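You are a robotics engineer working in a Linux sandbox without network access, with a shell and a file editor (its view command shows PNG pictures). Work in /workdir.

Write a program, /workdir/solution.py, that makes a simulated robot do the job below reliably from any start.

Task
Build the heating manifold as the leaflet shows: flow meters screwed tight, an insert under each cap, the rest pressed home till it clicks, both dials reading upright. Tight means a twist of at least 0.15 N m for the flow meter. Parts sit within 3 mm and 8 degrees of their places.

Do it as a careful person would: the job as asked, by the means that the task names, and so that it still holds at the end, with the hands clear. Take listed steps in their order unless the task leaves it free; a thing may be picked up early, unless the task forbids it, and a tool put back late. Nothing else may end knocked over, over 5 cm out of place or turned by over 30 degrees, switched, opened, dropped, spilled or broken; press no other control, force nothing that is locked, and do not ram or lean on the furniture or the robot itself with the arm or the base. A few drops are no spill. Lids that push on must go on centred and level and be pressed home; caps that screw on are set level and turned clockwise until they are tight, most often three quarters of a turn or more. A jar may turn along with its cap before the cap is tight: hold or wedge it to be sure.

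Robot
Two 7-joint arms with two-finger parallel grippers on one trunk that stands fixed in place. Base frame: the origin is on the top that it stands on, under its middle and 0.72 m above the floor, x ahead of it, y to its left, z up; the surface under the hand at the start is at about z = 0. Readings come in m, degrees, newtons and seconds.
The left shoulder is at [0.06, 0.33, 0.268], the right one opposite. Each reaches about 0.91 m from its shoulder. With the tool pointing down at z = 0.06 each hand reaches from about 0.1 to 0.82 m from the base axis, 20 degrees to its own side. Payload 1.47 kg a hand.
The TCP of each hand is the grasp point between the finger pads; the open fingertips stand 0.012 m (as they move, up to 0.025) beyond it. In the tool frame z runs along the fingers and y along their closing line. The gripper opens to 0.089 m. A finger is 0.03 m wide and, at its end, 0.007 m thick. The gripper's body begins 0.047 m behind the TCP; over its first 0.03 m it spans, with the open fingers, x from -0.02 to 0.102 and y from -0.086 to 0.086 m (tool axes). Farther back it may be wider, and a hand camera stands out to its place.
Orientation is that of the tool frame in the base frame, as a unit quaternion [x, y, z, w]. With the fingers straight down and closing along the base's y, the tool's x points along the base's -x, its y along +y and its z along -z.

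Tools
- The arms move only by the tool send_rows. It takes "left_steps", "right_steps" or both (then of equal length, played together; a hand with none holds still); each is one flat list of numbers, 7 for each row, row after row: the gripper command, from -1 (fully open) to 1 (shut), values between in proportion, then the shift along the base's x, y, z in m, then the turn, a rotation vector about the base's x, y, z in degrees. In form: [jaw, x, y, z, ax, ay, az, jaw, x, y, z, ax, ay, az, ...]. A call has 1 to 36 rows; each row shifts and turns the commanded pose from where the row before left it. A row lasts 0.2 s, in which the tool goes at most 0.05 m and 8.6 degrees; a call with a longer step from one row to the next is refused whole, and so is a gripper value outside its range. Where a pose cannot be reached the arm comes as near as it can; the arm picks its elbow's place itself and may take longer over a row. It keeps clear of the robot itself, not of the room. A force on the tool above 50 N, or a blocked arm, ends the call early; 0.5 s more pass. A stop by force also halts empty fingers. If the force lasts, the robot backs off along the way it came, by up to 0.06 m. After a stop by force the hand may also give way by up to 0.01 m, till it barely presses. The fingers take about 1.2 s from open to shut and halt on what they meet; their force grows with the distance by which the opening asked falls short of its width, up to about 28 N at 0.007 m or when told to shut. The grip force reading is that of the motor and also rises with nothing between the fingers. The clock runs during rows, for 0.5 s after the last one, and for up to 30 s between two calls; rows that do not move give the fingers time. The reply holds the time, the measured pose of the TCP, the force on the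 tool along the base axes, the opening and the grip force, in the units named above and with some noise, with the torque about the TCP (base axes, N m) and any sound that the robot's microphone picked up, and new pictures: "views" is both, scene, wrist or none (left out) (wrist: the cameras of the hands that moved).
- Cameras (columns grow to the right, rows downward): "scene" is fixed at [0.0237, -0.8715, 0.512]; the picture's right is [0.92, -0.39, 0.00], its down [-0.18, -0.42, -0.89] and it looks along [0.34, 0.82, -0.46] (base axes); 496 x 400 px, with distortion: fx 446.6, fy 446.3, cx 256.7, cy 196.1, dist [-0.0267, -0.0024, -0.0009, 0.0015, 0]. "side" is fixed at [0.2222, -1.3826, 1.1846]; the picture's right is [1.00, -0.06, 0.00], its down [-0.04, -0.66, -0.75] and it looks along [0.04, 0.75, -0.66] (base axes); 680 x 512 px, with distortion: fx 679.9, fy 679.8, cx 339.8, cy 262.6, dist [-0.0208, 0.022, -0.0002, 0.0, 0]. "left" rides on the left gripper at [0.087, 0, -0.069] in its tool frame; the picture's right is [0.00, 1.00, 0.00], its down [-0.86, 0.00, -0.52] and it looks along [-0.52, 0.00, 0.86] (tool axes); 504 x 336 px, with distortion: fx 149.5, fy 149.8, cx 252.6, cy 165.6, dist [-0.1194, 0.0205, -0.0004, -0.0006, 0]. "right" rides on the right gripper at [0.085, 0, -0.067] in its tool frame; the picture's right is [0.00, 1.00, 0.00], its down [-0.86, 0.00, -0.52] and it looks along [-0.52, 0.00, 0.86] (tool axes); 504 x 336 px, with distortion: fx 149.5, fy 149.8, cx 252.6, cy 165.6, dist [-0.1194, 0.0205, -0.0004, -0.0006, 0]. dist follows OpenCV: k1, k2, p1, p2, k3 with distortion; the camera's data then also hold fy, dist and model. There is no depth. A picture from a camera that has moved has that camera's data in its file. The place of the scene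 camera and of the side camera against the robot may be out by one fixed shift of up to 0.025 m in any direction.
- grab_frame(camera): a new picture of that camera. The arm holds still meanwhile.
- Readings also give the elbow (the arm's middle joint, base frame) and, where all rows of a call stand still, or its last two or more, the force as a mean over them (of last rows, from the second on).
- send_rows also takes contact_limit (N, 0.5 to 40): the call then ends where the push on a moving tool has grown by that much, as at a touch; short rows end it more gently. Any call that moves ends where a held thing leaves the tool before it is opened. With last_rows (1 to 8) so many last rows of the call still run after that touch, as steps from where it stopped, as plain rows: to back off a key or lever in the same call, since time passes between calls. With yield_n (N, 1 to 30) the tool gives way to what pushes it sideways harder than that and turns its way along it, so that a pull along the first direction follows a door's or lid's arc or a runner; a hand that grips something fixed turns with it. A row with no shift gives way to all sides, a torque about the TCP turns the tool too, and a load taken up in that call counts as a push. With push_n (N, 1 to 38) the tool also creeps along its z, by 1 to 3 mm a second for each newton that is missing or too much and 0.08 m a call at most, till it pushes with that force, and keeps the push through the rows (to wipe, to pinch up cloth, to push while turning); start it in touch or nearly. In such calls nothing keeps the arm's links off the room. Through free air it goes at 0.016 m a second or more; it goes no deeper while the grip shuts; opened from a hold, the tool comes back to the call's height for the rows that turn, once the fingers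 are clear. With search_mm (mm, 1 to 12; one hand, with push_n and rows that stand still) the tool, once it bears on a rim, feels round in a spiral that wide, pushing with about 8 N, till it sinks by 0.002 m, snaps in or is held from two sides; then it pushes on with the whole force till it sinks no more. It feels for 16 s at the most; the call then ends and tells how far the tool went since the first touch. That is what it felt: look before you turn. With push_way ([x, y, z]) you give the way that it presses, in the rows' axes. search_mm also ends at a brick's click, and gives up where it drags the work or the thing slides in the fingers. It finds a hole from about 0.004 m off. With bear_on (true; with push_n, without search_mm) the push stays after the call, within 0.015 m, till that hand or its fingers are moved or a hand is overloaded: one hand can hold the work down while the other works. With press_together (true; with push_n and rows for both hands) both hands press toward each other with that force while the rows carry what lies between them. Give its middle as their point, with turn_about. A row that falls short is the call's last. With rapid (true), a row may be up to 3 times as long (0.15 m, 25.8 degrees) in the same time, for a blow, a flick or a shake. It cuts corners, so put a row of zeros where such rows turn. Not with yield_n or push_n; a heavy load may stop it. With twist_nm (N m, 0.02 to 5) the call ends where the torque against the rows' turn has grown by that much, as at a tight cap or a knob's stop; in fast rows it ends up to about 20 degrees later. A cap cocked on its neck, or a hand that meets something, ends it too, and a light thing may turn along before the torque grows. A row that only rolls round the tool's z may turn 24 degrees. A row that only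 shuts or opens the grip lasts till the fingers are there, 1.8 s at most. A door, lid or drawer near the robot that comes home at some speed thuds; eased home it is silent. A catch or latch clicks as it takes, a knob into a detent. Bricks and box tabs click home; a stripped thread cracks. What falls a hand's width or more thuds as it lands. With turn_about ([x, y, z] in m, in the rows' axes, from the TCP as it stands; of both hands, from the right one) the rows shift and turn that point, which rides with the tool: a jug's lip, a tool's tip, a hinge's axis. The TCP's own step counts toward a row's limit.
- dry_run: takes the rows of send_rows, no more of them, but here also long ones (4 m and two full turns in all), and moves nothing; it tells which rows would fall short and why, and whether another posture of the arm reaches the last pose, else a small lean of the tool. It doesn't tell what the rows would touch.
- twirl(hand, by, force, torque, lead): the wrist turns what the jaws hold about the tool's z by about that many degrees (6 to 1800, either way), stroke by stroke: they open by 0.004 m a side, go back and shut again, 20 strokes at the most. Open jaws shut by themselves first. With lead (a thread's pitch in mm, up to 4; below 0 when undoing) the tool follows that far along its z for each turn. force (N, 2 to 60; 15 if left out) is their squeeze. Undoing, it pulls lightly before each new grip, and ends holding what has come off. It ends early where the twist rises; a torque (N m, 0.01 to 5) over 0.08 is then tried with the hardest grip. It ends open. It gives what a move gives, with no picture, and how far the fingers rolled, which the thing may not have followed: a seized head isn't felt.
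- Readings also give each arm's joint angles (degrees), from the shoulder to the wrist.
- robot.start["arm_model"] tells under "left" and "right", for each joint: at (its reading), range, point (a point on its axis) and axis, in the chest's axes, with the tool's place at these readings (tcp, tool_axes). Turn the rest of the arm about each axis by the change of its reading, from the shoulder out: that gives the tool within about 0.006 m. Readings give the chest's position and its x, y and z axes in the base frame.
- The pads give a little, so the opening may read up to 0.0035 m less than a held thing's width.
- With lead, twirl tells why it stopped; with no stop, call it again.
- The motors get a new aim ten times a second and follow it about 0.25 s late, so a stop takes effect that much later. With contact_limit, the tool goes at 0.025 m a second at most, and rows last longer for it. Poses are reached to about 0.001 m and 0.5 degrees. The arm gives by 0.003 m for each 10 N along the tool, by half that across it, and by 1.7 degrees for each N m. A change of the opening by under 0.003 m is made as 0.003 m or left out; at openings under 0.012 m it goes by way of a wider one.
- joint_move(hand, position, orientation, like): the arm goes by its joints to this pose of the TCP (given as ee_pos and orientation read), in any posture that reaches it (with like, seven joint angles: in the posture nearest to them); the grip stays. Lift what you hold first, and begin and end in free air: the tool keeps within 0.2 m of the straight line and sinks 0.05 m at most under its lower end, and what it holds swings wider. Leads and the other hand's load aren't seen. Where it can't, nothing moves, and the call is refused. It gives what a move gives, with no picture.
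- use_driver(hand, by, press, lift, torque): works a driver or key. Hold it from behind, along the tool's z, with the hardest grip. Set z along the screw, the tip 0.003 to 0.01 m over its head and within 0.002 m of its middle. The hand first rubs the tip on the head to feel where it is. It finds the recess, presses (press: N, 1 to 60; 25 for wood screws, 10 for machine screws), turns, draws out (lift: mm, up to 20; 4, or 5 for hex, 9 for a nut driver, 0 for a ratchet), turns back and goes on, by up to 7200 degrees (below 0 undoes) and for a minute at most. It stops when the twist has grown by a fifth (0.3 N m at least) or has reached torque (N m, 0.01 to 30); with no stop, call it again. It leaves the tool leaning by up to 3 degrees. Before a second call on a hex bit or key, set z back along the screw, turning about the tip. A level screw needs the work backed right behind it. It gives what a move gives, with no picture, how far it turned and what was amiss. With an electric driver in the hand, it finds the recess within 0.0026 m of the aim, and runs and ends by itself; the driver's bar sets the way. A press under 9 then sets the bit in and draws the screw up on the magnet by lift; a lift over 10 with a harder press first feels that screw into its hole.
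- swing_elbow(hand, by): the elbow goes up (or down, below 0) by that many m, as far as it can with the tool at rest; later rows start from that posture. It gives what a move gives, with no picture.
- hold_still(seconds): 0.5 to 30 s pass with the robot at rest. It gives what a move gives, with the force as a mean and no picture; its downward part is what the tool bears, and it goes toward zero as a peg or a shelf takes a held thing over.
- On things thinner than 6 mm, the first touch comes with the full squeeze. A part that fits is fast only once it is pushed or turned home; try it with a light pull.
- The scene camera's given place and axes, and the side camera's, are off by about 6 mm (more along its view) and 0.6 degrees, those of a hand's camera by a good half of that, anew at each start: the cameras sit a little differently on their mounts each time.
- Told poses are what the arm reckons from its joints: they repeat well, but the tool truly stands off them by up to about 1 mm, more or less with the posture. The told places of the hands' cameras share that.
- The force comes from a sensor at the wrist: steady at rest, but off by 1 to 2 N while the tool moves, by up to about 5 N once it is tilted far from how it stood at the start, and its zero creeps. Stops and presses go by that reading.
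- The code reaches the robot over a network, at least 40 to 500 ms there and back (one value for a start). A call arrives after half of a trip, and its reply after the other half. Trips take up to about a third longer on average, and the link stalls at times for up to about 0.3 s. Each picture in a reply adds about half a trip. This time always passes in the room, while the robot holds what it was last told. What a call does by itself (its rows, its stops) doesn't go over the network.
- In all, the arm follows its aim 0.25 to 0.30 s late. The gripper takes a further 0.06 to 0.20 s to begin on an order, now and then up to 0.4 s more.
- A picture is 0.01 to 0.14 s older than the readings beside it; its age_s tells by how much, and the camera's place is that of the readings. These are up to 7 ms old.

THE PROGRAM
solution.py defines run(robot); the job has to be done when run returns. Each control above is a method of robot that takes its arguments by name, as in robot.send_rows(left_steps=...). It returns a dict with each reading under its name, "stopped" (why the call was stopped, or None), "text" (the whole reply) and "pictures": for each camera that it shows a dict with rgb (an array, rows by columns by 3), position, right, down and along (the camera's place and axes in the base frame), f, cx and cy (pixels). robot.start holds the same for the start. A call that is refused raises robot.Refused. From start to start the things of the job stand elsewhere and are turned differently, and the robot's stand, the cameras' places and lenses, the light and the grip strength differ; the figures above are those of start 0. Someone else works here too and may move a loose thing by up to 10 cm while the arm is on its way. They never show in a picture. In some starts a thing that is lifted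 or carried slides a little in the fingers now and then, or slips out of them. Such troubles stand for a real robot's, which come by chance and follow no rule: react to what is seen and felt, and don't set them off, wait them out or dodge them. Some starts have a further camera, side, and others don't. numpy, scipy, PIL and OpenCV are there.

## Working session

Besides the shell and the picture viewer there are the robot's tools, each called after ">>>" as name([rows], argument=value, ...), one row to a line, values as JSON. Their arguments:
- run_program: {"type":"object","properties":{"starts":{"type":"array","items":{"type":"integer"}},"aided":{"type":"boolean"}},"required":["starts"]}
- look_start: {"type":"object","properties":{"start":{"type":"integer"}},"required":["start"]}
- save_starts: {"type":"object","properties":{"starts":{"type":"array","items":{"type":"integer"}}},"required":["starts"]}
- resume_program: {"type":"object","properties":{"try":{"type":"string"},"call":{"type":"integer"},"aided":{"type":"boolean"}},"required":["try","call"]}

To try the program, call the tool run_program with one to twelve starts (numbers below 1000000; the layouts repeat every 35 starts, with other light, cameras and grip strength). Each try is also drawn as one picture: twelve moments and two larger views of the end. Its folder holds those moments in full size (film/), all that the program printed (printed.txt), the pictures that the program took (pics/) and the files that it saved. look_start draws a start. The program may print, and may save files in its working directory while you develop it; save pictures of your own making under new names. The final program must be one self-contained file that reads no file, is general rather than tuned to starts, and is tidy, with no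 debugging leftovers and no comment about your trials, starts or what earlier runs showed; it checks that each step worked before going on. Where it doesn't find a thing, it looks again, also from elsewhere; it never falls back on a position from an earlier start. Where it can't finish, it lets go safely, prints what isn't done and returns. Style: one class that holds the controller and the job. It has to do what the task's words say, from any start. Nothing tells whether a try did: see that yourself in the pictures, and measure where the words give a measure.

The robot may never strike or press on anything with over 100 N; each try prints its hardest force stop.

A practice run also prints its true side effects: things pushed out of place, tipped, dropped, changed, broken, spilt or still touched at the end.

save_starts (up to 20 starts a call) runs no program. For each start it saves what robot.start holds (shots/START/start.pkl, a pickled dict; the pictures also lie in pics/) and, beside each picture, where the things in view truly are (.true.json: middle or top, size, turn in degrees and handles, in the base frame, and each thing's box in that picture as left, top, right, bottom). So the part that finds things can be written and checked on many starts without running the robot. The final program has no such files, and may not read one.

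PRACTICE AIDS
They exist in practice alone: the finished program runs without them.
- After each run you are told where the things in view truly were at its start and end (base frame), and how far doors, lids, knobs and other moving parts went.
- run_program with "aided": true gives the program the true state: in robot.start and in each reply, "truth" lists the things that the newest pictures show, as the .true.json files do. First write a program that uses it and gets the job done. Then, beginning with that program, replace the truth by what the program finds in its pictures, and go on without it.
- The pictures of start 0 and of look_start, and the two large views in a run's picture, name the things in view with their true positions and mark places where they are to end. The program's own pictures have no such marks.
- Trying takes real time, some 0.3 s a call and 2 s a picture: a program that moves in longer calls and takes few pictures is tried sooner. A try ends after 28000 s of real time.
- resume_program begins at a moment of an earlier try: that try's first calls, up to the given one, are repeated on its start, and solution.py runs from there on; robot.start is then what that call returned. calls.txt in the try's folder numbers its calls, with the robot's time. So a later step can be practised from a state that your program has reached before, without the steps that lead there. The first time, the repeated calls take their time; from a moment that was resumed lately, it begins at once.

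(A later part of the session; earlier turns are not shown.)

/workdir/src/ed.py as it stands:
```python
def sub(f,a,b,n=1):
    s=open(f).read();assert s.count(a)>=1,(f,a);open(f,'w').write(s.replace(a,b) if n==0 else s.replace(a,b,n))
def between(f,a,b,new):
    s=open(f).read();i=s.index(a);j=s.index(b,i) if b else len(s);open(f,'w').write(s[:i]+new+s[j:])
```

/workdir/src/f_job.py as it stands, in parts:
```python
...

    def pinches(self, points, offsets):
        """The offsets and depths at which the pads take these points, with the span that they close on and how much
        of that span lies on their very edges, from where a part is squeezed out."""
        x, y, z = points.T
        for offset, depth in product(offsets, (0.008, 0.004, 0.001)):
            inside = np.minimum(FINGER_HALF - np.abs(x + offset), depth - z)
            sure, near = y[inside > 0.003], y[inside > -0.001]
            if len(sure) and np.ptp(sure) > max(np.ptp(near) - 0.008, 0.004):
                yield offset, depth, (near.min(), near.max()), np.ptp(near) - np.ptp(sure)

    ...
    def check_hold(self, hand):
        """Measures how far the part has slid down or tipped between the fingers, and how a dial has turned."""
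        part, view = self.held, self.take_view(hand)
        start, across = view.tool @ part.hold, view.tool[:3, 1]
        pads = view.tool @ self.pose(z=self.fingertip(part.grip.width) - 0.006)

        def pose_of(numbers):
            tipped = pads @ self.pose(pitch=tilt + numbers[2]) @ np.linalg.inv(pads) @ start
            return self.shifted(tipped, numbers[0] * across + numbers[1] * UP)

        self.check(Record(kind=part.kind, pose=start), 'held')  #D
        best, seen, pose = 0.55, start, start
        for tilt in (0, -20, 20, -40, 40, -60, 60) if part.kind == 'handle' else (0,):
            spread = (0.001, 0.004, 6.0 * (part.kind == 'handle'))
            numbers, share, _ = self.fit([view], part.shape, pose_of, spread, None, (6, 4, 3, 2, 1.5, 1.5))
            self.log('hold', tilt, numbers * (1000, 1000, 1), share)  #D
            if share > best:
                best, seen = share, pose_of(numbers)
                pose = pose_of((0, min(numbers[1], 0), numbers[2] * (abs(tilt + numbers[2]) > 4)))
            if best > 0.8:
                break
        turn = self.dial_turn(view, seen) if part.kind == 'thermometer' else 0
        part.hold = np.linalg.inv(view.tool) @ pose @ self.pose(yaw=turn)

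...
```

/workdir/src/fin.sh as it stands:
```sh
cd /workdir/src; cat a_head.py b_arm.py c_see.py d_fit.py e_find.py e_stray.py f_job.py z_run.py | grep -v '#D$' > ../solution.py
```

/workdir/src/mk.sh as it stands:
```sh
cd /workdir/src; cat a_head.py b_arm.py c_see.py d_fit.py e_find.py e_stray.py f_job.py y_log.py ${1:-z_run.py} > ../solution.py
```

```bash
cd /workdir/runs; for f in 0*/log.txt; do awk -v f=$f '/truth held .*handle/{t=$0; getline; s=""; while ($2=="hold") {s=s" | "$0; if ((getline)<=0) break}; n=split(s,a,"|"); if (n>2) print f, substr(t,1,90), "\n    ", s}' $f; done | cut -c1-330 | tail -60; for f in 0*/log.txt; do grep -A1 "truth held .*handle" $f | grep "hold 0" ; done | awk '{print $NF}' | sort -n | uniq -c
```

```text
016_start57/log.txt 1202.0 truth held red handle err [-128.7    1.8   31.2] yaw -89.9 -90.0 tilt 0 
      | 1202.0 hold 0 [ 0.1 -1.4  0.1] 0.76 38 | 1202.0 hold -20 [ 0.2 -1.4 19.7] 0.74 39 | 1202.0 hold 20 [ 0.2  0.5 -5.8] 0.74 34 | 1202.0 hold -40 [ 0.1 -7.4  0. ] 0.47 43 | 1202.0 hold 40 [ 0.3  2.1 -3.1] 0.33 15 | 1202.0 hold -60 [ 0.1 -5.5  0.7] 0.31 42 | 1202.0 hold 60 [-0.6  1.5  1.5] 0.52 25
016_start63/log.txt 1302.8 truth held red handle err [-130.     0.9   31.3] yaw -89.9 -90.0 tilt 0 
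      | 1302.8 hold 0 [ 1.5 -1.4  2.4] 0.43 35 | 1302.8 hold -20 [1.4 5.1 2.7] 0.24 38 | 1302.8 hold 20 [ 0.5  4.6 -3.7] 0.2 30 | 1302.8 hold -40 [1.3 7.  3.7] 0.2 41 | 1302.8 hold 40 [-0.0671 -0.2698 -0.6053] 0.13 15 | 1302.8 hold -60 [ 1.2  8.4 -3.4] 0.25 40 | 1302.8 hold 60 [-1.1  0.3  1.2] 0.27 22
021_start4/log.txt 1407.5 truth held red handle err [ 0.2 -0.4 -0.4] yaw -90.2 -90.0 tilt 0 
      | 1407.5 hold 0 [ 0.3 -0.5  1.3] 0.68 37 | 1407.5 hold -20 [ 0.3 -0.6 20.5] 0.69 39 | 1407.5 hold 20 [ 0.2  4.1 -4.2] 0.57 35 | 1407.5 hold -40 [ 0.4 -4.2  0.4] 0.53 45 | 1407.5 hold 40 [ 0.4053  0.0404 -0.0193] 0.06 16 | 1407.5 hold -60 [  0.2  -0.1 -16.5] 0.45 40 | 1407.5 hold 60 [ 0.2534 -0.4743 -0.6299] 0.3 23
021_start4/log.txt 1410.2 truth held red handle err [ 0.1 -0.4 -3. ] yaw -90.2 -90.0 tilt 20 
      | 1410.2 hold 0 [ 0.5  8.1 14.8] 0.7 37 | 1410.2 hold -20 [0.4 3.7 2.6] 0.52 44 | 1410.2 hold 20 [ 0.5  8.3 -4.6] 0.68 38 | 1410.2 hold -40 [ 0.3  6.9 -0.5] 0.5 42 | 1410.2 hold 40 [ 0.2  2.4 -7.3] 0.73 33 | 1410.2 hold -60 [0.1 8.3 4.1] 0.58 38 | 1410.2 hold 60 [ 0.1  1.4 -8. ] 0.39 18
021_start4/log.txt 1412.4 truth held red handle err [-0.1 -0.7  0.3] yaw -90.2 -90.0 tilt 13 
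      | 1412.4 hold 0 [  0.2   0.1 -10. ] 0.78 36 | 1412.4 hold -20 [ 0.3  3.6 -1.2] 0.64 39 | 1412.4 hold 20 [ 0.3 -2.7 -4. ] 0.39 23 | 1412.4 hold -40 [0.3 5.7 5.8] 0.6 40 | 1412.4 hold 40 [ 0.3248  0.0158 -0.0109] 0.31 16 | 1412.4 hold -60 [ 0.4 -0.7 -1.2] 0.65 40 | 1412.4 hold 60 [ 0.2  1.9 -1.1] 0.38 29
021_start4/log.txt 1413.8 truth held red handle err [ 0.2 -0.6 -0.1] yaw -90.2 -90.0 tilt 3 
      | 1413.8 hold 0 [0.619  0.8018 0.1467] 0.7 37 | 1413.8 hold -20 [ 0.6  0.3 17.1] 0.61 38 | 1413.8 hold 20 [ 0.7 -0.7 -1.2] 0.28 25 | 1413.8 hold -40 [ 0.6 -3.9  2.2] 0.51 45 | 1413.8 hold 40 [ 0.7 -4.9 -3.8] 0.29 17 | 1413.8 hold -60 [  0.5  -0.7 -15.6] 0.46 41 | 1413.8 hold 60 [ 0.6 -1.2 -1.4] 0.33 27
021_start4/log.txt 1660.5 truth held red handle err [-129.6   -0.    31.2] yaw -90.4 -90.0 tilt 0 
      | 1660.5 hold 0 [-0.3  0.5  1.3] 0.51 37 | 1660.5 hold -20 [-0.1  5.8  3.7] 0.31 39 | 1660.5 hold 20 [-0.4  0.1 -1.7] 0.55 31 | 1660.5 hold -40 [-0.7  5.1  2.6] 0.33 43 | 1660.5 hold 40 [0. 0. 0.] 0.0 16 | 1660.5 hold -60 [ 0.2  8.5 -4.6] 0.26 34 | 1660.5 hold 60 [-0.2  1.6  1.6] 0.22 23
040_start22/log.txt 1890.5 truth held red handle err [1.2 0.3 0.5] yaw -90.0 -90.0 tilt 0 
      | 1890.5 hold 0 [0.5 0.2 2.2] 0.72 | 1890.5 hold -20 [ 0.6 -1.5 17.1] 0.66 | 1890.5 hold 20 [  0.5   0.7 -15.6] 0.61 | 1890.5 hold -40 [ 0.5 -6.1  2.2] 0.64 | 1890.5 hold 40 [ 0.7 -2.1 -5.1] 0.33 | 1890.5 hold -60 [  0.6  -0.3 -23.5] 0.51 | 1890.5 hold 60 [ 0.4 -1.3 12.7] 0.44
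040_start28/log.txt 1751.5 truth held red handle err [-129.4   -0.7   31. ] yaw -89.9 -90.0 tilt 0 
      | 1751.5 hold 0 [ 0.6 -2.   2.3] 0.44 | 1751.5 hold -20 [ 0.6 -1.9 21.5] 0.45 | 1751.5 hold 20 [ 0.4  3.6 -4.8] 0.39 | 1751.5 hold -40 [1.  1.1 1.5] 0.22 | 1751.5 hold 40 [0. 0. 0.] 0.0 | 1751.5 hold -60 [1.  1.7 2.3] 0.26 | 1751.5 hold 60 [0.3432 0.4555 0.5621] 0.26
040_start3/log.txt 1525.7 truth held red handle err [-131.1    0.8   30.7] yaw -89.7 -89.0 tilt 0 
      | 1525.7 hold 0 [0.2 2.1 2.7] 0.67 | 1525.7 hold -20 [ 0.1 -2.3  6.4] 0.68 | 1525.7 hold 20 [  0.2   2.8 -15. ] 0.7 | 1525.7 hold -40 [ 0.1 -0.5  6.6] 0.59 | 1525.7 hold 40 [ 0.   4.4 -2.7] 0.64 | 1525.7 hold -60 [ 0.4 -3.4  8. ] 0.45 | 1525.7 hold 60 [ 1.  -0.5  2.9] 0.29
041_start28/log.txt 1488.6 truth held red handle err [-130.     0.1   30.9] yaw -89.9 -90.0 tilt 0 
      | 1488.6 hold 0 [-0.0796  0.8291  0.2752] 0.64 | 1488.6 hold -20 [-0.2 -3.   4.3] 0.7 | 1488.6 hold 20 [ 0.   2.9 -9.9] 0.65 | 1488.6 hold -40 [-0.3  2.3  2.2] 0.55 | 1488.6 hold 40 [ 0.1  4.9 -4.6] 0.59 | 1488.6 hold -60 [-0.3 -3.   8.9] 0.61 | 1488.6 hold 60 [-0.2  1.2 -0.3] 0.17
041_start28/log.txt 1489.9 truth held red handle err [-130.3    0.1   31.2] yaw -90.2 -90.0 tilt 0 
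      | 1489.9 hold 0 [0.  1.  6.2] 0.77 | 1489.9 hold -20 [0.  2.1 4.8] 0.67 | 1489.9 hold 20 [ -0.    1.5 -10. ] 0.81
041_start28/log.txt 1491.1 truth held red handle err [-130.7    0.2   30.9] yaw -90.1 -90.0 tilt 0 
      | 1491.1 hold 0 [ 0.   2.8 -4.3] 0.74 | 1491.1 hold -20 [-0.1 -0.   3. ] 0.77 | 1491.1 hold 20 [  0.1   5.9 -15.3] 0.74 | 1491.1 hold -40 [-0.1  0.1  4.1] 0.82
041_start5/log.txt 2157.4 truth held red handle err [ 0.3 -4.8 -6.7] yaw -90.2 -90.0 tilt 12 
      | 2157.4 hold 0 [-1.5  2.6  9.4] 0.74 | 2157.4 hold -20 [-1.5  1.6 11.3] 0.47 | 2157.4 hold 20 [ -1.5   2.8 -10.3] 0.76 | 2157.4 hold -40 [-1.   5.3  1.3] 0.3 | 2157.4 hold 40 [-0.   0.6 -1.2] 0.24 | 2157.4 hold -60 [ -0.6  -3.7 -21.9] 0.44 | 2157.4 hold 60 [-1.1 -0.2  2.3] 0.21
041_start5/log.txt 2222.3 truth held red handle err [-129.8   -0.5   31.7] yaw -90.0 -89.0 tilt 0 
      | 2222.3 hold 0 [-0.8926 -0.705   0.1453] 0.61 | 2222.3 hold -20 [-0.9 -0.7 19.8] 0.61 | 2222.3 hold 20 [-0.9  5.7 -4. ] 0.53 | 2222.3 hold -40 [-1.   5.2  3.7] 0.33 | 2222.3 hold 40 [-0.2 -4.4 -2.4] 0.19 | 2222.3 hold -60 [ -2.   -0.6 -24.4] 0.53 | 2222.3 hold 60 [-1.2 -0.1  0.6] 0.24
      1 0.44
      1 0.61
      1 0.64
      1 0.67
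      1 0.72
      2 0.74
      1 0.77
      1 0.82
      1 0.86
      2 0.89
      2 0.91
      1 0.94
      1 0.96
      1 0.97
      2 1.0
      1 28
      1 30
      2 31
      3 32
      2 33
      2 34
      2 35
      2 36
      8 37
     10 38
      6 39
      1 40
      1 48
      1 54
      3 57
```

```bash
cd /workdir/src; python - <<'E'
from ed import sub
sub('f_job.py','''            if share > best:
                best, seen = share, pose_of(numbers)
                pose = pose_of((0, min(numbers[1], 0), numbers[2] * (abs(tilt + numbers[2]) > 4)))
''','''            share -= 0.08 * (tilt != 0)
            if share > best:
                best, seen = share, pose_of(numbers)
                pose = pose_of((0, min(numbers[1], 0), numbers[2] if abs(tilt + numbers[2]) > 4 else -tilt))
''')
E
sed -n '/def check_hold/,/def carry/p' f_job.py; sh mk.sh; cat t_22.py | head -20; (time timeout 500 python t_22.py) 2>&1 | tail -20
```

```text
    def check_hold(self, hand):
        """Measures how far the part has slid down or tipped between the fingers, and how a dial has turned."""
        part, view = self.held, self.take_view(hand)
        start, across = view.tool @ part.hold, view.tool[:3, 1]
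        pads = view.tool @ self.pose(z=self.fingertip(part.grip.width) - 0.006)

        def pose_of(numbers):
            tipped = pads @ self.pose(pitch=tilt + numbers[2]) @ np.linalg.inv(pads) @ start
            return self.shifted(tipped, numbers[0] * across + numbers[1] * UP)

        self.check(Record(kind=part.kind, pose=start), 'held')  #D
        best, seen, pose = 0.55, start, start
        for tilt in (0, -20, 20, -40, 40, -60, 60) if part.kind == 'handle' else (0,):
            spread = (0.001, 0.004, 6.0 * (part.kind == 'handle'))
            numbers, share, _ = self.fit([view], part.shape, pose_of, spread, None, (6, 4, 3, 2, 1.5, 1.5))
            self.log('hold', tilt, numbers * (1000, 1000, 1), share)  #D
            share -= 0.08 * (tilt != 0)
            if share > best:
                best, seen = share, pose_of(numbers)
                pose = pose_of((0, min(numbers[1], 0), numbers[2] if abs(tilt + numbers[2]) > 4 else -tilt))
            if best > 0.8:
                break
        turn = self.dial_turn(view, seen) if part.kind == 'thermometer' else 0
        part.hold = np.linalg.inv(view.tool) @ pose @ self.pose(yaw=turn)

    def carry(self, hand, job):
from t_scene import *
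r,b=scene(22)
for job in b.jobs: job.seat=b.manifold@job.seat
for j in b.jobs[:14]:
    p=b.loose(j)[0];p.fitted=True;p.pose=j.seat
b.forget(p);b.active='right';sh=b.shape('air vent')
P=b.lying(sh,0.211,-0.332,0.014,34+90,90)
part=Record(kind='air vent',colour=None,shape=sh,pose=P,tilt=90,fitted=False,astray=True,failures=[]);b.parts.append(part)
for k in range(6):
    t0=time.time();p=b.plan_next_rescue(part);print(p.hand,p.style,round(p.job.tilt),round(p.cost),p.joints.round(),p.job.seat[:2,3].round(2),round(time.time()-t0));part.failures.append((p.hand,p.pose))
right (0, 45, -0.009, 0.008) 0 152 [ 83.  10.   0. 168. 140. -47.  -2.] [ 0.32 -0.3 ] 0
left (-19, 0, np.float64(0.0), 0.008) 90 -31 [77. 51. -0. 65.  1. 64.  2.] [ 0.29 -0.3 ] 2
right (180, -30, 0.005, 0.004) 0 238 [102. -13. -32. 172. 137. -47. 165.] [ 0.32 -0.3 ] 1
left (176, 0, np.float64(0.0025000000000000022), 0.008) 90 1 [  76.   52.    2.   64.   -2.   65. -162.] [ 0.29 -0.3 ] 2
right (180, -15, -0.005, 0.004) 0 269 [ 48. -22.  -6. 169. 152. -39. 122.] [ 0.32 -0.3 ] 0
left (41, 0, np.float64(0.0), 0.008) 90 20 [77. 51. -0. 65.  1. 64. 62.] [ 0.29 -0.3 ] 3

real	0m9.641s
user	0m9.723s
sys	0m0.080s
```

```bash
cd /workdir/src; cat c_see.py d_fit.py
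```

```text
    # ---------------------------------------------------------------- cameras

    def make_view(self, hand, picture):
        """A hand camera's picture, balanced on the gripper's grey body, with its camera's data."""
        rgb = picture['rgb'].astype(np.float32)
        grey = np.median(rgb[-30:-5, 190:320].reshape(-1, 3), axis=0)
        gain = grey.mean() / grey
        rgb = np.minimum(rgb * gain, 255 * gain.min())
        view = Record(hand=hand, rgb=cv2.GaussianBlur(rgb, (0, 0), 0.6), tool=self.tool(hand), width=self.opening(hand),
                      position=np.array(picture['position'], float),
                      axes=np.array([picture[key] for key in ('right', 'down', 'along')], float),
                      focal=np.array([picture['f'], picture.get('fy', picture['f'])]),
                      centre=np.array([picture['cx'], picture['cy']]), dist=np.array(picture['dist'], float))
        view.free = self.finger_mask(view)
        return view

    def take_view(self, hand):
        reply = self.robot.grab_frame(camera=hand)
        self.truth = reply.get('truth')  #D
        self.log('view', hand)  #D
        return self.make_view(hand, reply['pictures'][hand])

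    def camera(self, view):
        """The true place and axes of a view's camera."""
        error = self.mount[view.hand]
        return view.position + error[:3] @ view.axes, cv2.Rodrigues(error[3:])[0] @ view.axes

    def project(self, view, points):
        origin, axes = self.camera(view)
        seen = (np.asarray(points) - origin) @ axes.T
        depth = np.maximum(seen[..., 2], 0.2 * np.linalg.norm(seen, axis=-1))
        x, y = seen[..., 0] / depth, seen[..., 1] / depth
        k1, k2, p1, p2, k3 = view.dist
        r2 = x * x + y * y
        gain = 1 + r2 * (k1 + r2 * (k2 + r2 * k3))
        bent = [x * gain + 2 * p1 * x * y + p2 * (r2 + 2 * x * x), y * gain + p1 * (r2 + 2 * y * y) + 2 * p2 * x * y]
        return np.stack(bent, -1) * view.focal + view.centre

    def sample(self, view, image, points):
        """An image's values where these points of the room show in it; zero outside."""
        at = self.project(view, points).astype(np.float32)
        return cv2.remap(image, at[..., 0], at[..., 1], cv2.INTER_LINEAR)

    @staticmethod
    def plane(xs, ys, z):
        return np.stack(np.meshgrid(xs, ys, [z], indexing='ij'), -1)[:, :, 0]

    @staticmethod
    def bench_mask(view):
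        red, green, blue = cv2.split(cv2.GaussianBlur(view.rgb, (0, 0), 1.0))
        mask = ((green > 1.06 * np.maximum(red, blue)) & (green > 25)).astype(np.float32)
        return cv2.morphologyEx(mask, cv2.MORPH_OPEN, np.ones((5, 5), np.uint8)) * view.free

    def note_bench(self, view):
        """Adds the green bench that a view shows to the map; the walls and the leaflet stand where it ends."""
        self.bench |= self.sample(view, self.bench_mask(view), self.plane(self.bench_x, self.bench_y, 0)) > 0.5
        self.left_edge = self.bench_y[self.bench.sum(0) > 15].max(initial=0.47)
        self.far_edge = self.bench_x[self.bench.sum(1) > 15].max(initial=0.7) - 0.04
        around = self.plane(np.arange(-18, 19) * BENCH_CELL, np.arange(-46, 47) * BENCH_CELL, 0)
        within = (self.bench_x > 0.4) & (self.bench_x < 0.65)
        astray = 0 if self.manifold is None else 2 * np.maximum(np.abs(self.bench_y - self.manifold[1, 3]) - 0.1, 0)
        best = 0.3
        for yaw in range(-16, 17, 2):
            x, y, _ = np.moveaxis(around @ self.turn(2, yaw), -1, 0)
            front, behind = ((np.abs(y) < LEAFLET_HALF) & (np.abs(x - middle) < 0.015) for middle in (-0.015, 0.015))
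            score = cv2.filter2D(self.bench.astype(np.float32), -1, front / front.sum() - 2 * behind / behind.sum())
            score = score[within] - astray
            i, j = np.unravel_index(score.argmax(), score.shape)
            if score[i, j] > best:
                best, self.leaflet = score[i, j], self.pose(self.bench_x[within][i], self.bench_y[j], 0, yaw)

    def spot_manifold(self, views):
        """The rough pose of the manifold: where the two rows of brass ports show best."""
        cell = 0.003
        xs, ys = np.arange(0.1, 0.6, cell), np.arange(-0.6, 0.7, cell)
        radius = np.hypot(*np.mgrid[-10:11, -10:11]) * cell
        inner, outer = radius < 0.014, (radius > 0.018) & (radius < 0.026)
        kernel = (inner / inner.sum() - outer / outer.sum()).astype(np.float32)
        spots = 0
        for view in views:
            red, green, blue = cv2.split(view.rgb)
            brass = np.clip((np.minimum(red, 1.3 * green) - blue) / (view.rgb.max(2) + 15), 0, 1)
            brass[FREE_ROWS:] = 0
            spots = np.maximum(spots, cv2.filter2D(self.sample(view, brass, self.plane(xs, ys, 0.07)), -1, kernel))
        best, pose = 0, None
        for yaw in range(-15, 16):
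            shifts = self.apply(self.pose(yaw=yaw), [(x, y, 0) for x in (-BAR, BAR) for y in PORTS]) / cell
            score = np.mean([cv2.warpAffine(spots, np.float32([[1, 0, -dy], [0, 1, -dx]]), spots.shape[::-1])
                             for dx, dy, _ in shifts], axis=0)
            i, j = np.unravel_index(score.argmax(), score.shape)
            if score[i, j] > best:
                best, pose = score[i, j], self.pose(xs[i], ys[j], 0, yaw)
        return pose

    def viewpoints(self, hand, spot, height):
        """Poses and postures from which a hand's camera looks down on a spot, the handiest first."""
        room, tool = self.room(hand), self.carried_balls(hand)
        found = []
        for yaw in range(0, 360, 30):
            point = spot[:2] + 0.02 * self.turn(2, yaw)[:2, 0]
            point = np.clip(point, (0.18, -1), (0.45, self.left_edge - 0.11))
            for side, nearest, farthest in ((-MIRROR[hand], 0.22, 2), (MIRROR[hand], 0.28, 0.62)):
                base = SHOULDER[:2] * (1, side)
                reach = np.linalg.norm(point - base)
                point = base + (point - base) * np.clip(reach, nearest, farthest) / reach
            pose = self.pose(*point, height, yaw, 180)
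            joints, cost = self.postures(hand, pose)
            if not len(joints):
                continue
            joints = joints[cost.argmin()]
            behind = (spot[:2] - point) @ pose[:2, 0]
            off = np.linalg.norm(spot[:2] - point) + 2 * max(-0.04 - behind, 0)
            if self.clearance(hand, joints, room, tool)[0] > 0.025:
                effort = cost.min() + 0.1 * np.linalg.norm(joints - self.joints(hand))
                found.append(Record(pose=pose, joints=joints, yaw=yaw, cost=effort + 400 * off))
        return sorted(found, key=lambda option: option.cost)

    def open_share(self, spot, pose):
        """How much of the bench round a spot the manifold leaves in sight for the camera of a tool in this pose."""
        around = np.linspace(-0.012, 0.012, 4)
        points = self.plane(spot[0] + around, spot[1] + around, 0.01).reshape(-1, 1, 3)
        rays = self.apply(pose, CAMERA) - points
        along = points + rays / rays[..., 2:] * np.arange(0.02, 0.12, 0.008)[:, None]  # from the bars' underside up
        return np.all(self.column_gaps(self.cover(), along.reshape(-1, 3)).reshape(len(points), -1) > 0, axis=1).mean()

    def look_at(self, hand, spot, height=0.2, unlike=(), share=0):
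        """A view of a spot from above, turned away from the given earlier views and open by at least this share."""
        options = [option for option in self.viewpoints(hand, np.asarray(spot), height)
                   if not any(self.alike(option.pose, view.tool, 0.02, 20) for view in unlike)
                   and (not share or self.open_share(spot, option.pose) >= share)]
        for option in options:
            apart = [abs((option.yaw - self.yaw(view.tool) + 180) % 360 - 180) for view in unlike]
            option.cost += 2 * max(90 - min(apart, default=90), 0)
        for option in sorted(options, key=lambda option: option.cost)[:4]:
            self.take_over(hand)
            if self.travel(hand, option.joints, option.pose):
                return self.take_view(hand)
        return None

    # ---------------------------------------------------------------- fitting outlines

    def finger_mask(self, view):
        """The pixels that the gripper leaves free."""
        free = np.ones(view.rgb.shape[:2], np.uint8)
        points = self.tool_balls(view.width)[:FINGER_BALLS, :3]
        for side in (-1, 1):
            finger = points[side * points[:, 1] > 0]
            for piece in (finger[finger[:, 2] > -0.02], finger[finger[:, 2] < -0.01]):
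                at = self.project(view, self.apply(view.tool, piece))
                cv2.fillConvexPoly(free, cv2.convexHull(at.round().astype(np.int32)), 0)
        free[FREE_ROWS:] = free[:3] = 0
        free[:, :20] = free[:, -20:] = 0
        return cv2.erode(free, np.ones((5, 5), np.uint8))

    def in_sight(self, view, points, cover):
        """Which points show in a view: clear of the gripper, and not behind the given columns."""
        column, row = self.project(view, points).round().astype(int).T
        clear = view.free[np.clip(row, 0, view.free.shape[0] - 1), np.clip(column, 0, view.free.shape[1] - 1)] > 0
        if cover is None or not len(points):
            return clear
        rays = self.camera(view)[0] - points
        rays /= np.linalg.norm(rays, axis=1, keepdims=True)
        along = points[:, None] + rays[:, None] * np.arange(0.006, 0.13, 0.008)[:, None]
        near = cover[np.linalg.norm(cover[:, :2] - points[0, :2], axis=1) < 0.15 + cover[:, 3:5].max(1)]
        return clear & np.all(self.column_gaps(near, along.reshape(-1, 3)).reshape(len(points), -1) > 0.001, axis=1)

    def outline(self, view, shape, pose, cover=None):
        """Points on the visible outline of each coloured piece, with their pixels and outward directions."""
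        origin = self.camera(view)[0]
        hulls = []
        for piece in shape:
            points = self.apply(pose, piece.points)
            at = self.project(view, points)
            corners = cv2.convexHull(at.astype(np.float32), returnPoints=False).ravel()
            side = np.roll(at[corners], -1, 0) - at[corners]
            length = np.linalg.norm(side, axis=1) + 1e-9
            hulls.append(Record(piece=piece, points=piece.points[corners], at=at[corners], length=length,
                                out=side[:, ::-1] * (1, -1) / length[:, None],
                                far=np.linalg.norm(points.mean(0) - origin)))
        found = []
        for hull in hulls:
            if not hull.piece.traced:
                continue
            run = np.r_[0, np.cumsum(hull.length)]
            steps = np.linspace(0, run[-1], int(np.clip(run[-1] / 2, 12, 60)), endpoint=False) + 0.3
            k = np.minimum(np.searchsorted(run, steps, 'right') - 1, len(hull.length) - 1)
            share = ((steps - run[k]) / hull.length[k])[:, None]
            points = hull.points[k] * (1 - share) + np.roll(hull.points, -1, 0)[k] * share
            at = self.project(view, self.apply(pose, points))
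            keep = self.in_sight(view, self.apply(pose, points), cover)
            for other in hulls:
                merged = other.piece.traced and other.piece.colour == hull.piece.colour
                if keep.any() and other is not hull and (merged or other.far < hull.far):
                    keep &= ((at[:, None] - other.at) * other.out).sum(2).max(1) > 0.7
            if keep.any():
                found.append((hull.piece.colour, points[keep], at[keep], hull.out[k][keep]))
        return found

    def edges(self, view, shape, pose, reach, cover):
        """The colour's edge next to each outline point. Rows: the point, the edge, its direction, its weight."""
        steps = np.arange(-reach - 1, reach + 1.01, 0.5)
        rows = [np.zeros((0, 8))]
        for colour, points, at, out in self.outline(view, shape, pose, cover):
            line = (at[:, None] + out[:, None] * steps[:, None]).astype(np.float32)
            rgb = cv2.remap(view.rgb, line[..., 0], line[..., 1], cv2.INTER_LINEAR, borderMode=cv2.BORDER_REPLICATE)
            level = rgb.max(2) + 15
            by_hue = colour == 'gilt' or reach > 2 and colour in ('brass', 'red', 'blue')
            value = rgb @ TINT[colour] - 1.5 * (colour == 'grey') * np.ptp(rgb, axis=2)
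            value *= 100 / (level if by_hue else level.mean(1, keepdims=True))
            fall = value[:, :-4] - value[:, 4:]
            k = np.clip(fall.argmax(1), 1, fall.shape[1] - 2)
            before, peak, after = (fall[np.arange(len(k)), k + d] for d in (-1, 0, 1))
            shift = steps[k + 2] + 0.25 * np.clip((after - before) / (2 * peak - before - after + 1e-6), -1, 1)
            weight = (peak >= np.maximum(before, after)) * (peak > 5) * np.clip(peak / 15, 0, 1)
            rows.append(np.c_[points, at + out * shift[:, None], out, weight])
        return np.concatenate(rows)

    def fit(self, views, shape, pose_of, spread, cover=None, reaches=(4, 3, 2, 1.5, 1.5), trust=0.3):
        """Fits the numbers that pose_of takes, each from zero, to the views.

        Returns them, the share of the outline that lies on an edge, and the count of outline points.
        """
        def misfit(numbers):
            pose = pose_of(numbers)
            pixels = [self.project(view, self.apply(pose, rows[:, :3])) for view, rows in zip(views, found)]
            return np.concatenate([((at - rows[:, 3:5]) * rows[:, 5:7]).sum(1) for at, rows in zip(pixels, found)])

        scaled, units = np.zeros(len(spread)), np.eye(len(spread))
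        for reach in reaches:
            found = [self.edges(view, shape, pose_of(scaled * spread), reach, cover) for view in views]
            weight = np.concatenate(found)[:, 7]
            for _ in range(3):
                off = misfit(scaled * spread)
                slopes = np.array([misfit((scaled + 0.01 * unit) * spread) - off for unit in units]) / 0.01
                weighted = slopes * weight ** 2 / (1 + (3 * off / reach) ** 2)
                scaled -= np.linalg.solve(weighted @ slopes.T + trust * units, weighted @ off + trust * scaled)
        on_edge = (np.abs(misfit(scaled * spread)) < 1.0) & (weight > 0)
        return scaled * spread, on_edge.sum() / max(len(on_edge), 1), len(on_edge)

    def calibrate(self, views):
        """Fits the manifold's pose and the cameras' mounts to views of the empty ports; gives the fit's share."""
        rough = self.manifold

        def pose_of(numbers):
            self.mount = {'right': numbers[3:9], 'left': numbers[9:]}
            return rough @ self.pose(*numbers[:2], 0, numbers[2])

        spread = np.r_[0.01, 0.01, 2.0, np.tile([0.003, 0.003, 0.006, 0.007, 0.007, 0.007], 2)]
        numbers, share, _ = self.fit(views, self.brass_shape(), pose_of, spread, None, (9, 7, 5, 3, 2, 1.5, 1.5), 10)
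        self.manifold = pose_of(numbers)
        self.log('calibrated', share, self.manifold[:2, 3], self.yaw(self.manifold), self.mount)  #D
        return share
```

```bash
cd /workdir/src; cat e_find.py; cat z_run.py
```

```text
    # ---------------------------------------------------------------- finding the parts

    @staticmethod
    def colour_maps(view):
        """For each colour, how surely each free pixel has it."""
        red, green, blue = cv2.split(view.rgb)
        level = view.rgb.max(2) + 5
        hue = {colour: view.rgb @ np.float32(TINT[colour]) / level for colour in ('red', 'blue', 'gilt')}
        maps = {'red': np.minimum(hue['red'] / 0.15 + 0.2, (blue / (green + 5) - 0.65) / 0.1),
                'blue': (hue['blue'] - 0.12) / 0.2,
                'gilt': np.minimum((hue['gilt'] - 0.17) / 0.12, (red - 0.95 * green) / level / 0.05),
                'white': 1.4 - 10 * np.ptp(view.rgb, axis=2) / level,
                'wood': np.minimum((red - 1.08 * green) / level / 0.05, (green - 1.06 * blue) / level / 0.05)}
        return {colour: np.clip(value, 0, 1) * view.free for colour, value in maps.items()}

    @staticmethod
    def ring_mean(image, inner, outer):
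        """The mean of a map of the bench over a ring around each of its cells."""
        span = int(outer / CELL) + 1
        radius = np.hypot(*np.mgrid[-span:span + 1, -span:span + 1]) * CELL
        kernel = ((radius >= inner) & (radius <= outer)).astype(np.float32)
        return cv2.filter2D(image, -1, kernel / kernel.sum())

    def note_blocks(self, view, wood, window):
        """Brings the map of the wooden blocks up to date: wood shows both at their top's height and at their foot's."""
        wood = wood * (cv2.dilate(self.paint(view, self.known_pieces()), np.ones((7, 7), np.uint8)) == 0)
        planes = [self.plane(self.cells_x, self.cells_y[window], z) for z in (0, BLOCK_TOP)]
        bench, cells = self.bench_mask(view), self.wood[:, window]
        cells[np.min([self.sample(view, wood, plane) for plane in planes], axis=0) > 0.5] = 1
        cells[np.max([self.sample(view, bench, plane) for plane in planes], axis=0) > 0.5] = 0
        solid = cv2.morphologyEx(self.wood, cv2.MORPH_OPEN, np.ones((3, 3), np.uint8))
        solid = cv2.morphologyEx(solid, cv2.MORPH_CLOSE, np.ones((7, 7), np.uint8))
        self.blocks = []
        for contour in cv2.findContours(solid, cv2.RETR_EXTERNAL, cv2.CHAIN_APPROX_SIMPLE)[0]:
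            (i, j), (a, b), yaw = cv2.minAreaRect(np.ascontiguousarray(contour[:, 0, ::-1]))
            if min(a, b) * CELL > 0.04 and cv2.contourArea(contour) * CELL ** 2 > 0.002:
                self.blocks.append((self.cells_x[0] + i * CELL, self.cells_y[0] + j * CELL, yaw,
                                    (a + 2) * CELL / 2, (b + 2) * CELL / 2, 0, BLOCK_TOP))

    def on_block(self, point, within):
        return bool(self.blocks) and self.column_gaps(np.array(self.blocks), point[None] * (1, 1, 0)).min() < within

    def guesses(self, view, maps, xs, ys):
        """Places where a part may stand, from the colours at the height of its top."""
        def level(colour, z):
            return self.sample(view, maps[colour], self.plane(xs, ys, z))

        mean = self.ring_mean
        gilt, vent, face = level('gilt', 0.033), level('white', 0.058), level('white', 0.04)
        scores = {('cap', 'blue'): mean(level('blue', 0.016), 0, 0.019),
                  ('flow meter', 'red'): mean(level('red', 0.041), 0, 0.015),
                  ('valve insert', None): 1.5 * (mean(gilt, 0, 0.011) - mean(gilt, 0.016, 0.022)),
                  ('air vent', None): mean(vent, 0, 0.016) - 0.5 * mean(vent, 0.022, 0.028)}
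        for colour in ('red', 'blue'):
            scores['handle', colour] = 2 * mean(level(colour, 0.012), 0, 0.016)
            rim = mean(level(colour, 0.038), 0.016, 0.023)
            scores['thermometer', colour] = np.minimum(mean(face, 0, 0.017), 8 * rim)
        for (kind, colour), score in scores.items():
            score = cv2.GaussianBlur(score, (0, 0), 1.5)
            peaks = np.argwhere((score > 0.25) & (score == cv2.dilate(score, np.ones((13, 13), np.uint8))))
            for i, j in peaks[np.argsort(-score[tuple(peaks.T)])][:12]:
                yaw = 0
                if kind == 'handle':
                    around = np.arange(-0.03, 0.0301, CELL)
                    patch = self.sample(view, maps[colour], self.plane(xs[i] + around, ys[j] + around, 0.014))
                    moments = cv2.moments(patch * (np.hypot(around, around[:, None]) < 0.03))
                    yaw = -np.degrees(np.arctan2(2 * moments['mu11'], moments['mu20'] - moments['mu02'])) / 2
                yield kind, colour, self.pose(xs[i], ys[j], KINDS[kind].rest, yaw)

    def cover(self, without=None):
        """The columns that may hide something from a camera."""
        columns = BASES + self.columns(self.steel_shape() + self.brass_shape(), self.manifold)
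        for part in self.parts:
            if part.fitted and part is not without:
                columns += self.columns(part.shape, part.pose)
        return np.array(columns)

    def measure(self, view, kind, colour, guess, cover, expected=False):
        """Fits a part that stands near a guessed pose; None where its outline isn't there."""
        shape = self.shape(kind, colour)
        spread = (0.004, 0.004, 8.0 if kind == 'handle' else 0.0)
        numbers, share, count = self.fit([view], shape, lambda n: guess @ self.pose(n[0], n[1], 0, n[2]), spread, cover)
        pose = guess @ self.pose(numbers[0], numbers[1], 0, numbers[2])
        if share < (0.56 if count > 45 else 0.66) - 0.13 * expected or count < 16 or np.hypot(*numbers[:2]) > 0.012:
            return None
        distance = np.linalg.norm(pose[:3, 3] - view.position)
        if kind == 'thermometer' and distance < 0.24:
            pose = pose @ self.pose(yaw=self.dial_turn(view, pose))
        return Record(kind=kind, colour=colour, shape=shape, pose=pose, tilt=0, fitted=False, astray=False, share=share,
                      count=count, view=view, distance=distance, failures=[])

    def dial_turn(self, view, pose):
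        """How far a dial's face is turned from the given pose, by the marks on it; zero where they don't show."""
        cell, half = 0.0005, 40
        around = np.arange(-half, half + 1) * cell
        grey = self.sample(view, view.rgb.mean(2), self.apply(pose, self.plane(around, around, 0.034)))
        face = (np.hypot(around, around[:, None]) < 0.0145).astype(np.float32)
        paper = cv2.GaussianBlur(grey * face, (0, 0), 5) / (cv2.GaussianBlur(face, (0, 0), 5) + 1e-6)
        ink = cv2.GaussianBlur(face * (1 - grey / (paper + 1)), (0, 0), 1.5)
        angle, radius, darkness = DIAL_MARKS.T
        turns = np.arange(-180.0, 180.0)
        marks = (self.turn(2, turns[:, None] + angle)[..., :2, 0] * radius[:, None] / cell + half).astype(np.float32)
        score = np.max([cv2.remap(ink, marks[..., 1] + j, marks[..., 0] + i, cv2.INTER_LINEAR) @ darkness
                        for i, j in product(range(-4, 5), repeat=2)], axis=0)
        best = turns[score.argmax()]
        rival = score[np.abs((turns - best + 180) % 360 - 180) > 25].max()
        self.log('marks', best, score.max(), rival / score.max())  #D
        return best if score.max() > 0.3 and rival < 0.92 * score.max() else 0.0

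    def find_parts(self, view):
        """The loose parts that a view shows."""
        window = np.abs(self.cells_y - view.tool[1, 3]) < 0.28
        window = slice(window.argmax(), window.argmax() + window.sum())
        maps, cover = self.colour_maps(view), self.cover()
        self.note_blocks(view, maps['wood'], window)
        found = [self.measure(view, part.kind, part.colour, part.pose, cover, True) for part in self.loose()
                 if np.linalg.norm(part.pose[:3, 3] - view.position) < 0.35]
        known = [part.pose[:2, 3] for part in found if part and part.share > 0.8]
        for kind, colour, guess in self.guesses(view, maps, self.cells_x, self.cells_y[window]):
            foot = guess[None, :3, 3] * (1, 1, 0)
            if self.on_block(foot[0], 0.002) != (KINDS[kind].rest > 0) \
                    or any(np.linalg.norm(foot[0, :2] - place) < 0.02 for place in known):
                continue
            if self.leaflet_gaps(foot)[0] > -0.015 and self.column_gaps(cover, foot + 0.04 * UP).min() > 0.002:
                found.append(self.measure(view, kind, colour, guess, cover))
        parts = []
        for part in sorted(filter(None, found), key=lambda part: -part.share * np.sqrt(part.count)):
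            if all(np.linalg.norm(part.pose[:2, 3] - other.pose[:2, 3]) > 0.022 for other in parts):
                parts.append(part)
        return parts

    def loose(self, job=None):
        """The parts that lie ready, or only those for one job."""
        return [part for part in self.parts if not (part.fitted or part.astray or part is self.held)
                and (job is None or (part.kind, part.colour) == (job.kind, job.colour))]

    def shown(self, view, part, cover):
        """The share of a part that nothing hides from a view."""
        return self.in_sight(view, self.part_balls(part, part.pose)[:, :3], cover).mean()

    def notice(self, view):
        """Brings the list of loose parts up to date with a view."""
        self.note_bench(view)
        found, cover = self.find_parts(view), self.cover()
        for stray in (part for part in self.parts if part.astray):
            found = [new for new in found if np.linalg.norm(new.pose[:2, 3] - stray.pose[:2, 3]) > 0.04]
        for part in self.loose():
            match = next((new for new in found if np.linalg.norm(new.pose[:2, 3] - part.pose[:2, 3]) < 0.015), None)
            if match:
                found = [new for new in found if new is not match]
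                moved = np.linalg.norm(match.pose[:2, 3] - part.pose[:2, 3]) > 0.006
                if moved or match.distance < max(part.distance, 0.24):
                    vars(part).update(vars(match), failures=part.failures)
            elif np.linalg.norm(part.pose[:3, 3] - view.position) < 0.3 and self.shown(view, part, cover) > 0.9:
                self.log('gone', part.kind, part.colour, part.pose[:3, 3])  #D
                self.forget(part)
        for part in found:  #D
            self.log('new', part.kind, part.colour, part.pose[:3, 3], round(part.share, 2), part.count)  #D
        self.parts += found

    def forget(self, part):
        self.parts = [other for other in self.parts if other is not part]



def run(robot):
    ManifoldBuilder(robot).run()
```

```bash
cd /workdir/src; mkdir -p ../bak/v24; cp a_head.py b_arm.py c_see.py d_fit.py e_find.py e_stray.py f_job.py ../bak/v24/; sh fin.sh; python lint.py; grep -c '#D' ../solution.py; grep -n "self.log\|self.check(\|self.debug\|truth\|open(" ../solution.py; awk 'length>120' ../solution.py | wc -l; python -c "import ast;ast.parse(open('/workdir/solution.py').read())"; wc -l ../solution.py; md5sum ../solution.py
```

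```text
0
0
1760 ../solution.py
e38621e0a20aea2027739e44bf029749  ../solution.py
Traceback (most recent call last):
  File "/workdir/src/lint.py", line 2, in <module>
    src=open(sys.argv[1]).read();tree=ast.parse(src);compile(src,'s','exec')
             ~~~~~~~~^^^
IndexError: list index out of range
```

```bash
cd /workdir/src; cat lint.py; python lint.py ../solution.py
```

```text
import ast,sys,re
src=open(sys.argv[1]).read();tree=ast.parse(src);compile(src,'s','exec')
names=[n.id for n in ast.walk(tree) if isinstance(n,ast.Name) and isinstance(n.ctx,ast.Load)]
attrs=[n.attr for n in ast.walk(tree) if isinstance(n,ast.Attribute) and isinstance(n.ctx,ast.Load)]
for n in tree.body:
    if isinstance(n,(ast.Import,ast.ImportFrom)):
        for a in n.names:
            if (a.asname or a.name) not in names: print('unused import',a.name)
    if isinstance(n,ast.Assign):
        for t in ast.walk(n.targets[0]):
            if isinstance(t,ast.Name) and t.id not in names: print('unused const',t.id)
cls=[n for n in tree.body if isinstance(n,ast.ClassDef)][0]
meths=[f.name for f in cls.body if isinstance(f,ast.FunctionDef)]
stored={n.attr for n in ast.walk(tree) if isinstance(n,ast.Attribute) and isinstance(n.ctx,ast.Store)}
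for f in cls.body:
    if isinstance(f,ast.FunctionDef):
        if f.name not in attrs and f.name!='__init__': print('unused method',f.name)
        loads={n.id for n in ast.walk(f) if isinstance(n,ast.Name) and isinstance(n.ctx,ast.Load)}
        for n in ast.walk(f):
            if isinstance(n,ast.Name) and isinstance(n.ctx,ast.Store) and n.id not in loads and n.id!='_': print('unused local',f.name,n.id)
            if isinstance(n,ast.arg) and n.arg not in loads: print('unused arg',f.name,n.arg)
for a in stored:
    if a not in attrs: print('attr never read',a)
for n in ast.walk(tree):
    if isinstance(n,ast.Attribute) and isinstance(n.value,ast.Name) and n.value.id=='self' and n.attr not in meths and n.attr not in stored: print('undefined self.',n.attr)
    if isinstance(n,ast.Call) and getattr(n.func,'id','')=='Record':
        for k in n.keywords:
            if k.arg and k.arg not in attrs: print('record field never read',k.arg,n.lineno)
print('dups',{m for m in meths if meths.count(m)>1}, 'methods',len(meths))
unused arg pinches self
dups set() methods 136
```

```bash
cd /workdir/src; python - <<'E'
from ed import sub
sub('f_job.py','''    def pinches(self, points, offsets):''','''    @staticmethod
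    def pinches(points, offsets):''')
E
sh mk.sh; timeout 200 python t_22.py | head -2; cp a_head.py b_arm.py c_see.py d_fit.py e_find.py e_stray.py f_job.py ../bak/v24/; sh fin.sh; python lint.py ../solution.py; grep -c '#D' ../solution.py; awk 'length>120' ../solution.py | wc -l; md5sum ../solution.py
```

```text
right (0, 45, -0.009, 0.008) 0 152 [ 83.  10.   0. 168. 140. -47.  -2.] [ 0.32 -0.3 ] 0
left (-19, 0, np.float64(0.0), 0.008) 90 -31 [77. 51. -0. 65.  1. 64.  2.] [ 0.29 -0.3 ] 2
dups set() methods 136
0
0
5aa82cab868820bf43c22e03882d71c6  ../solution.py
```

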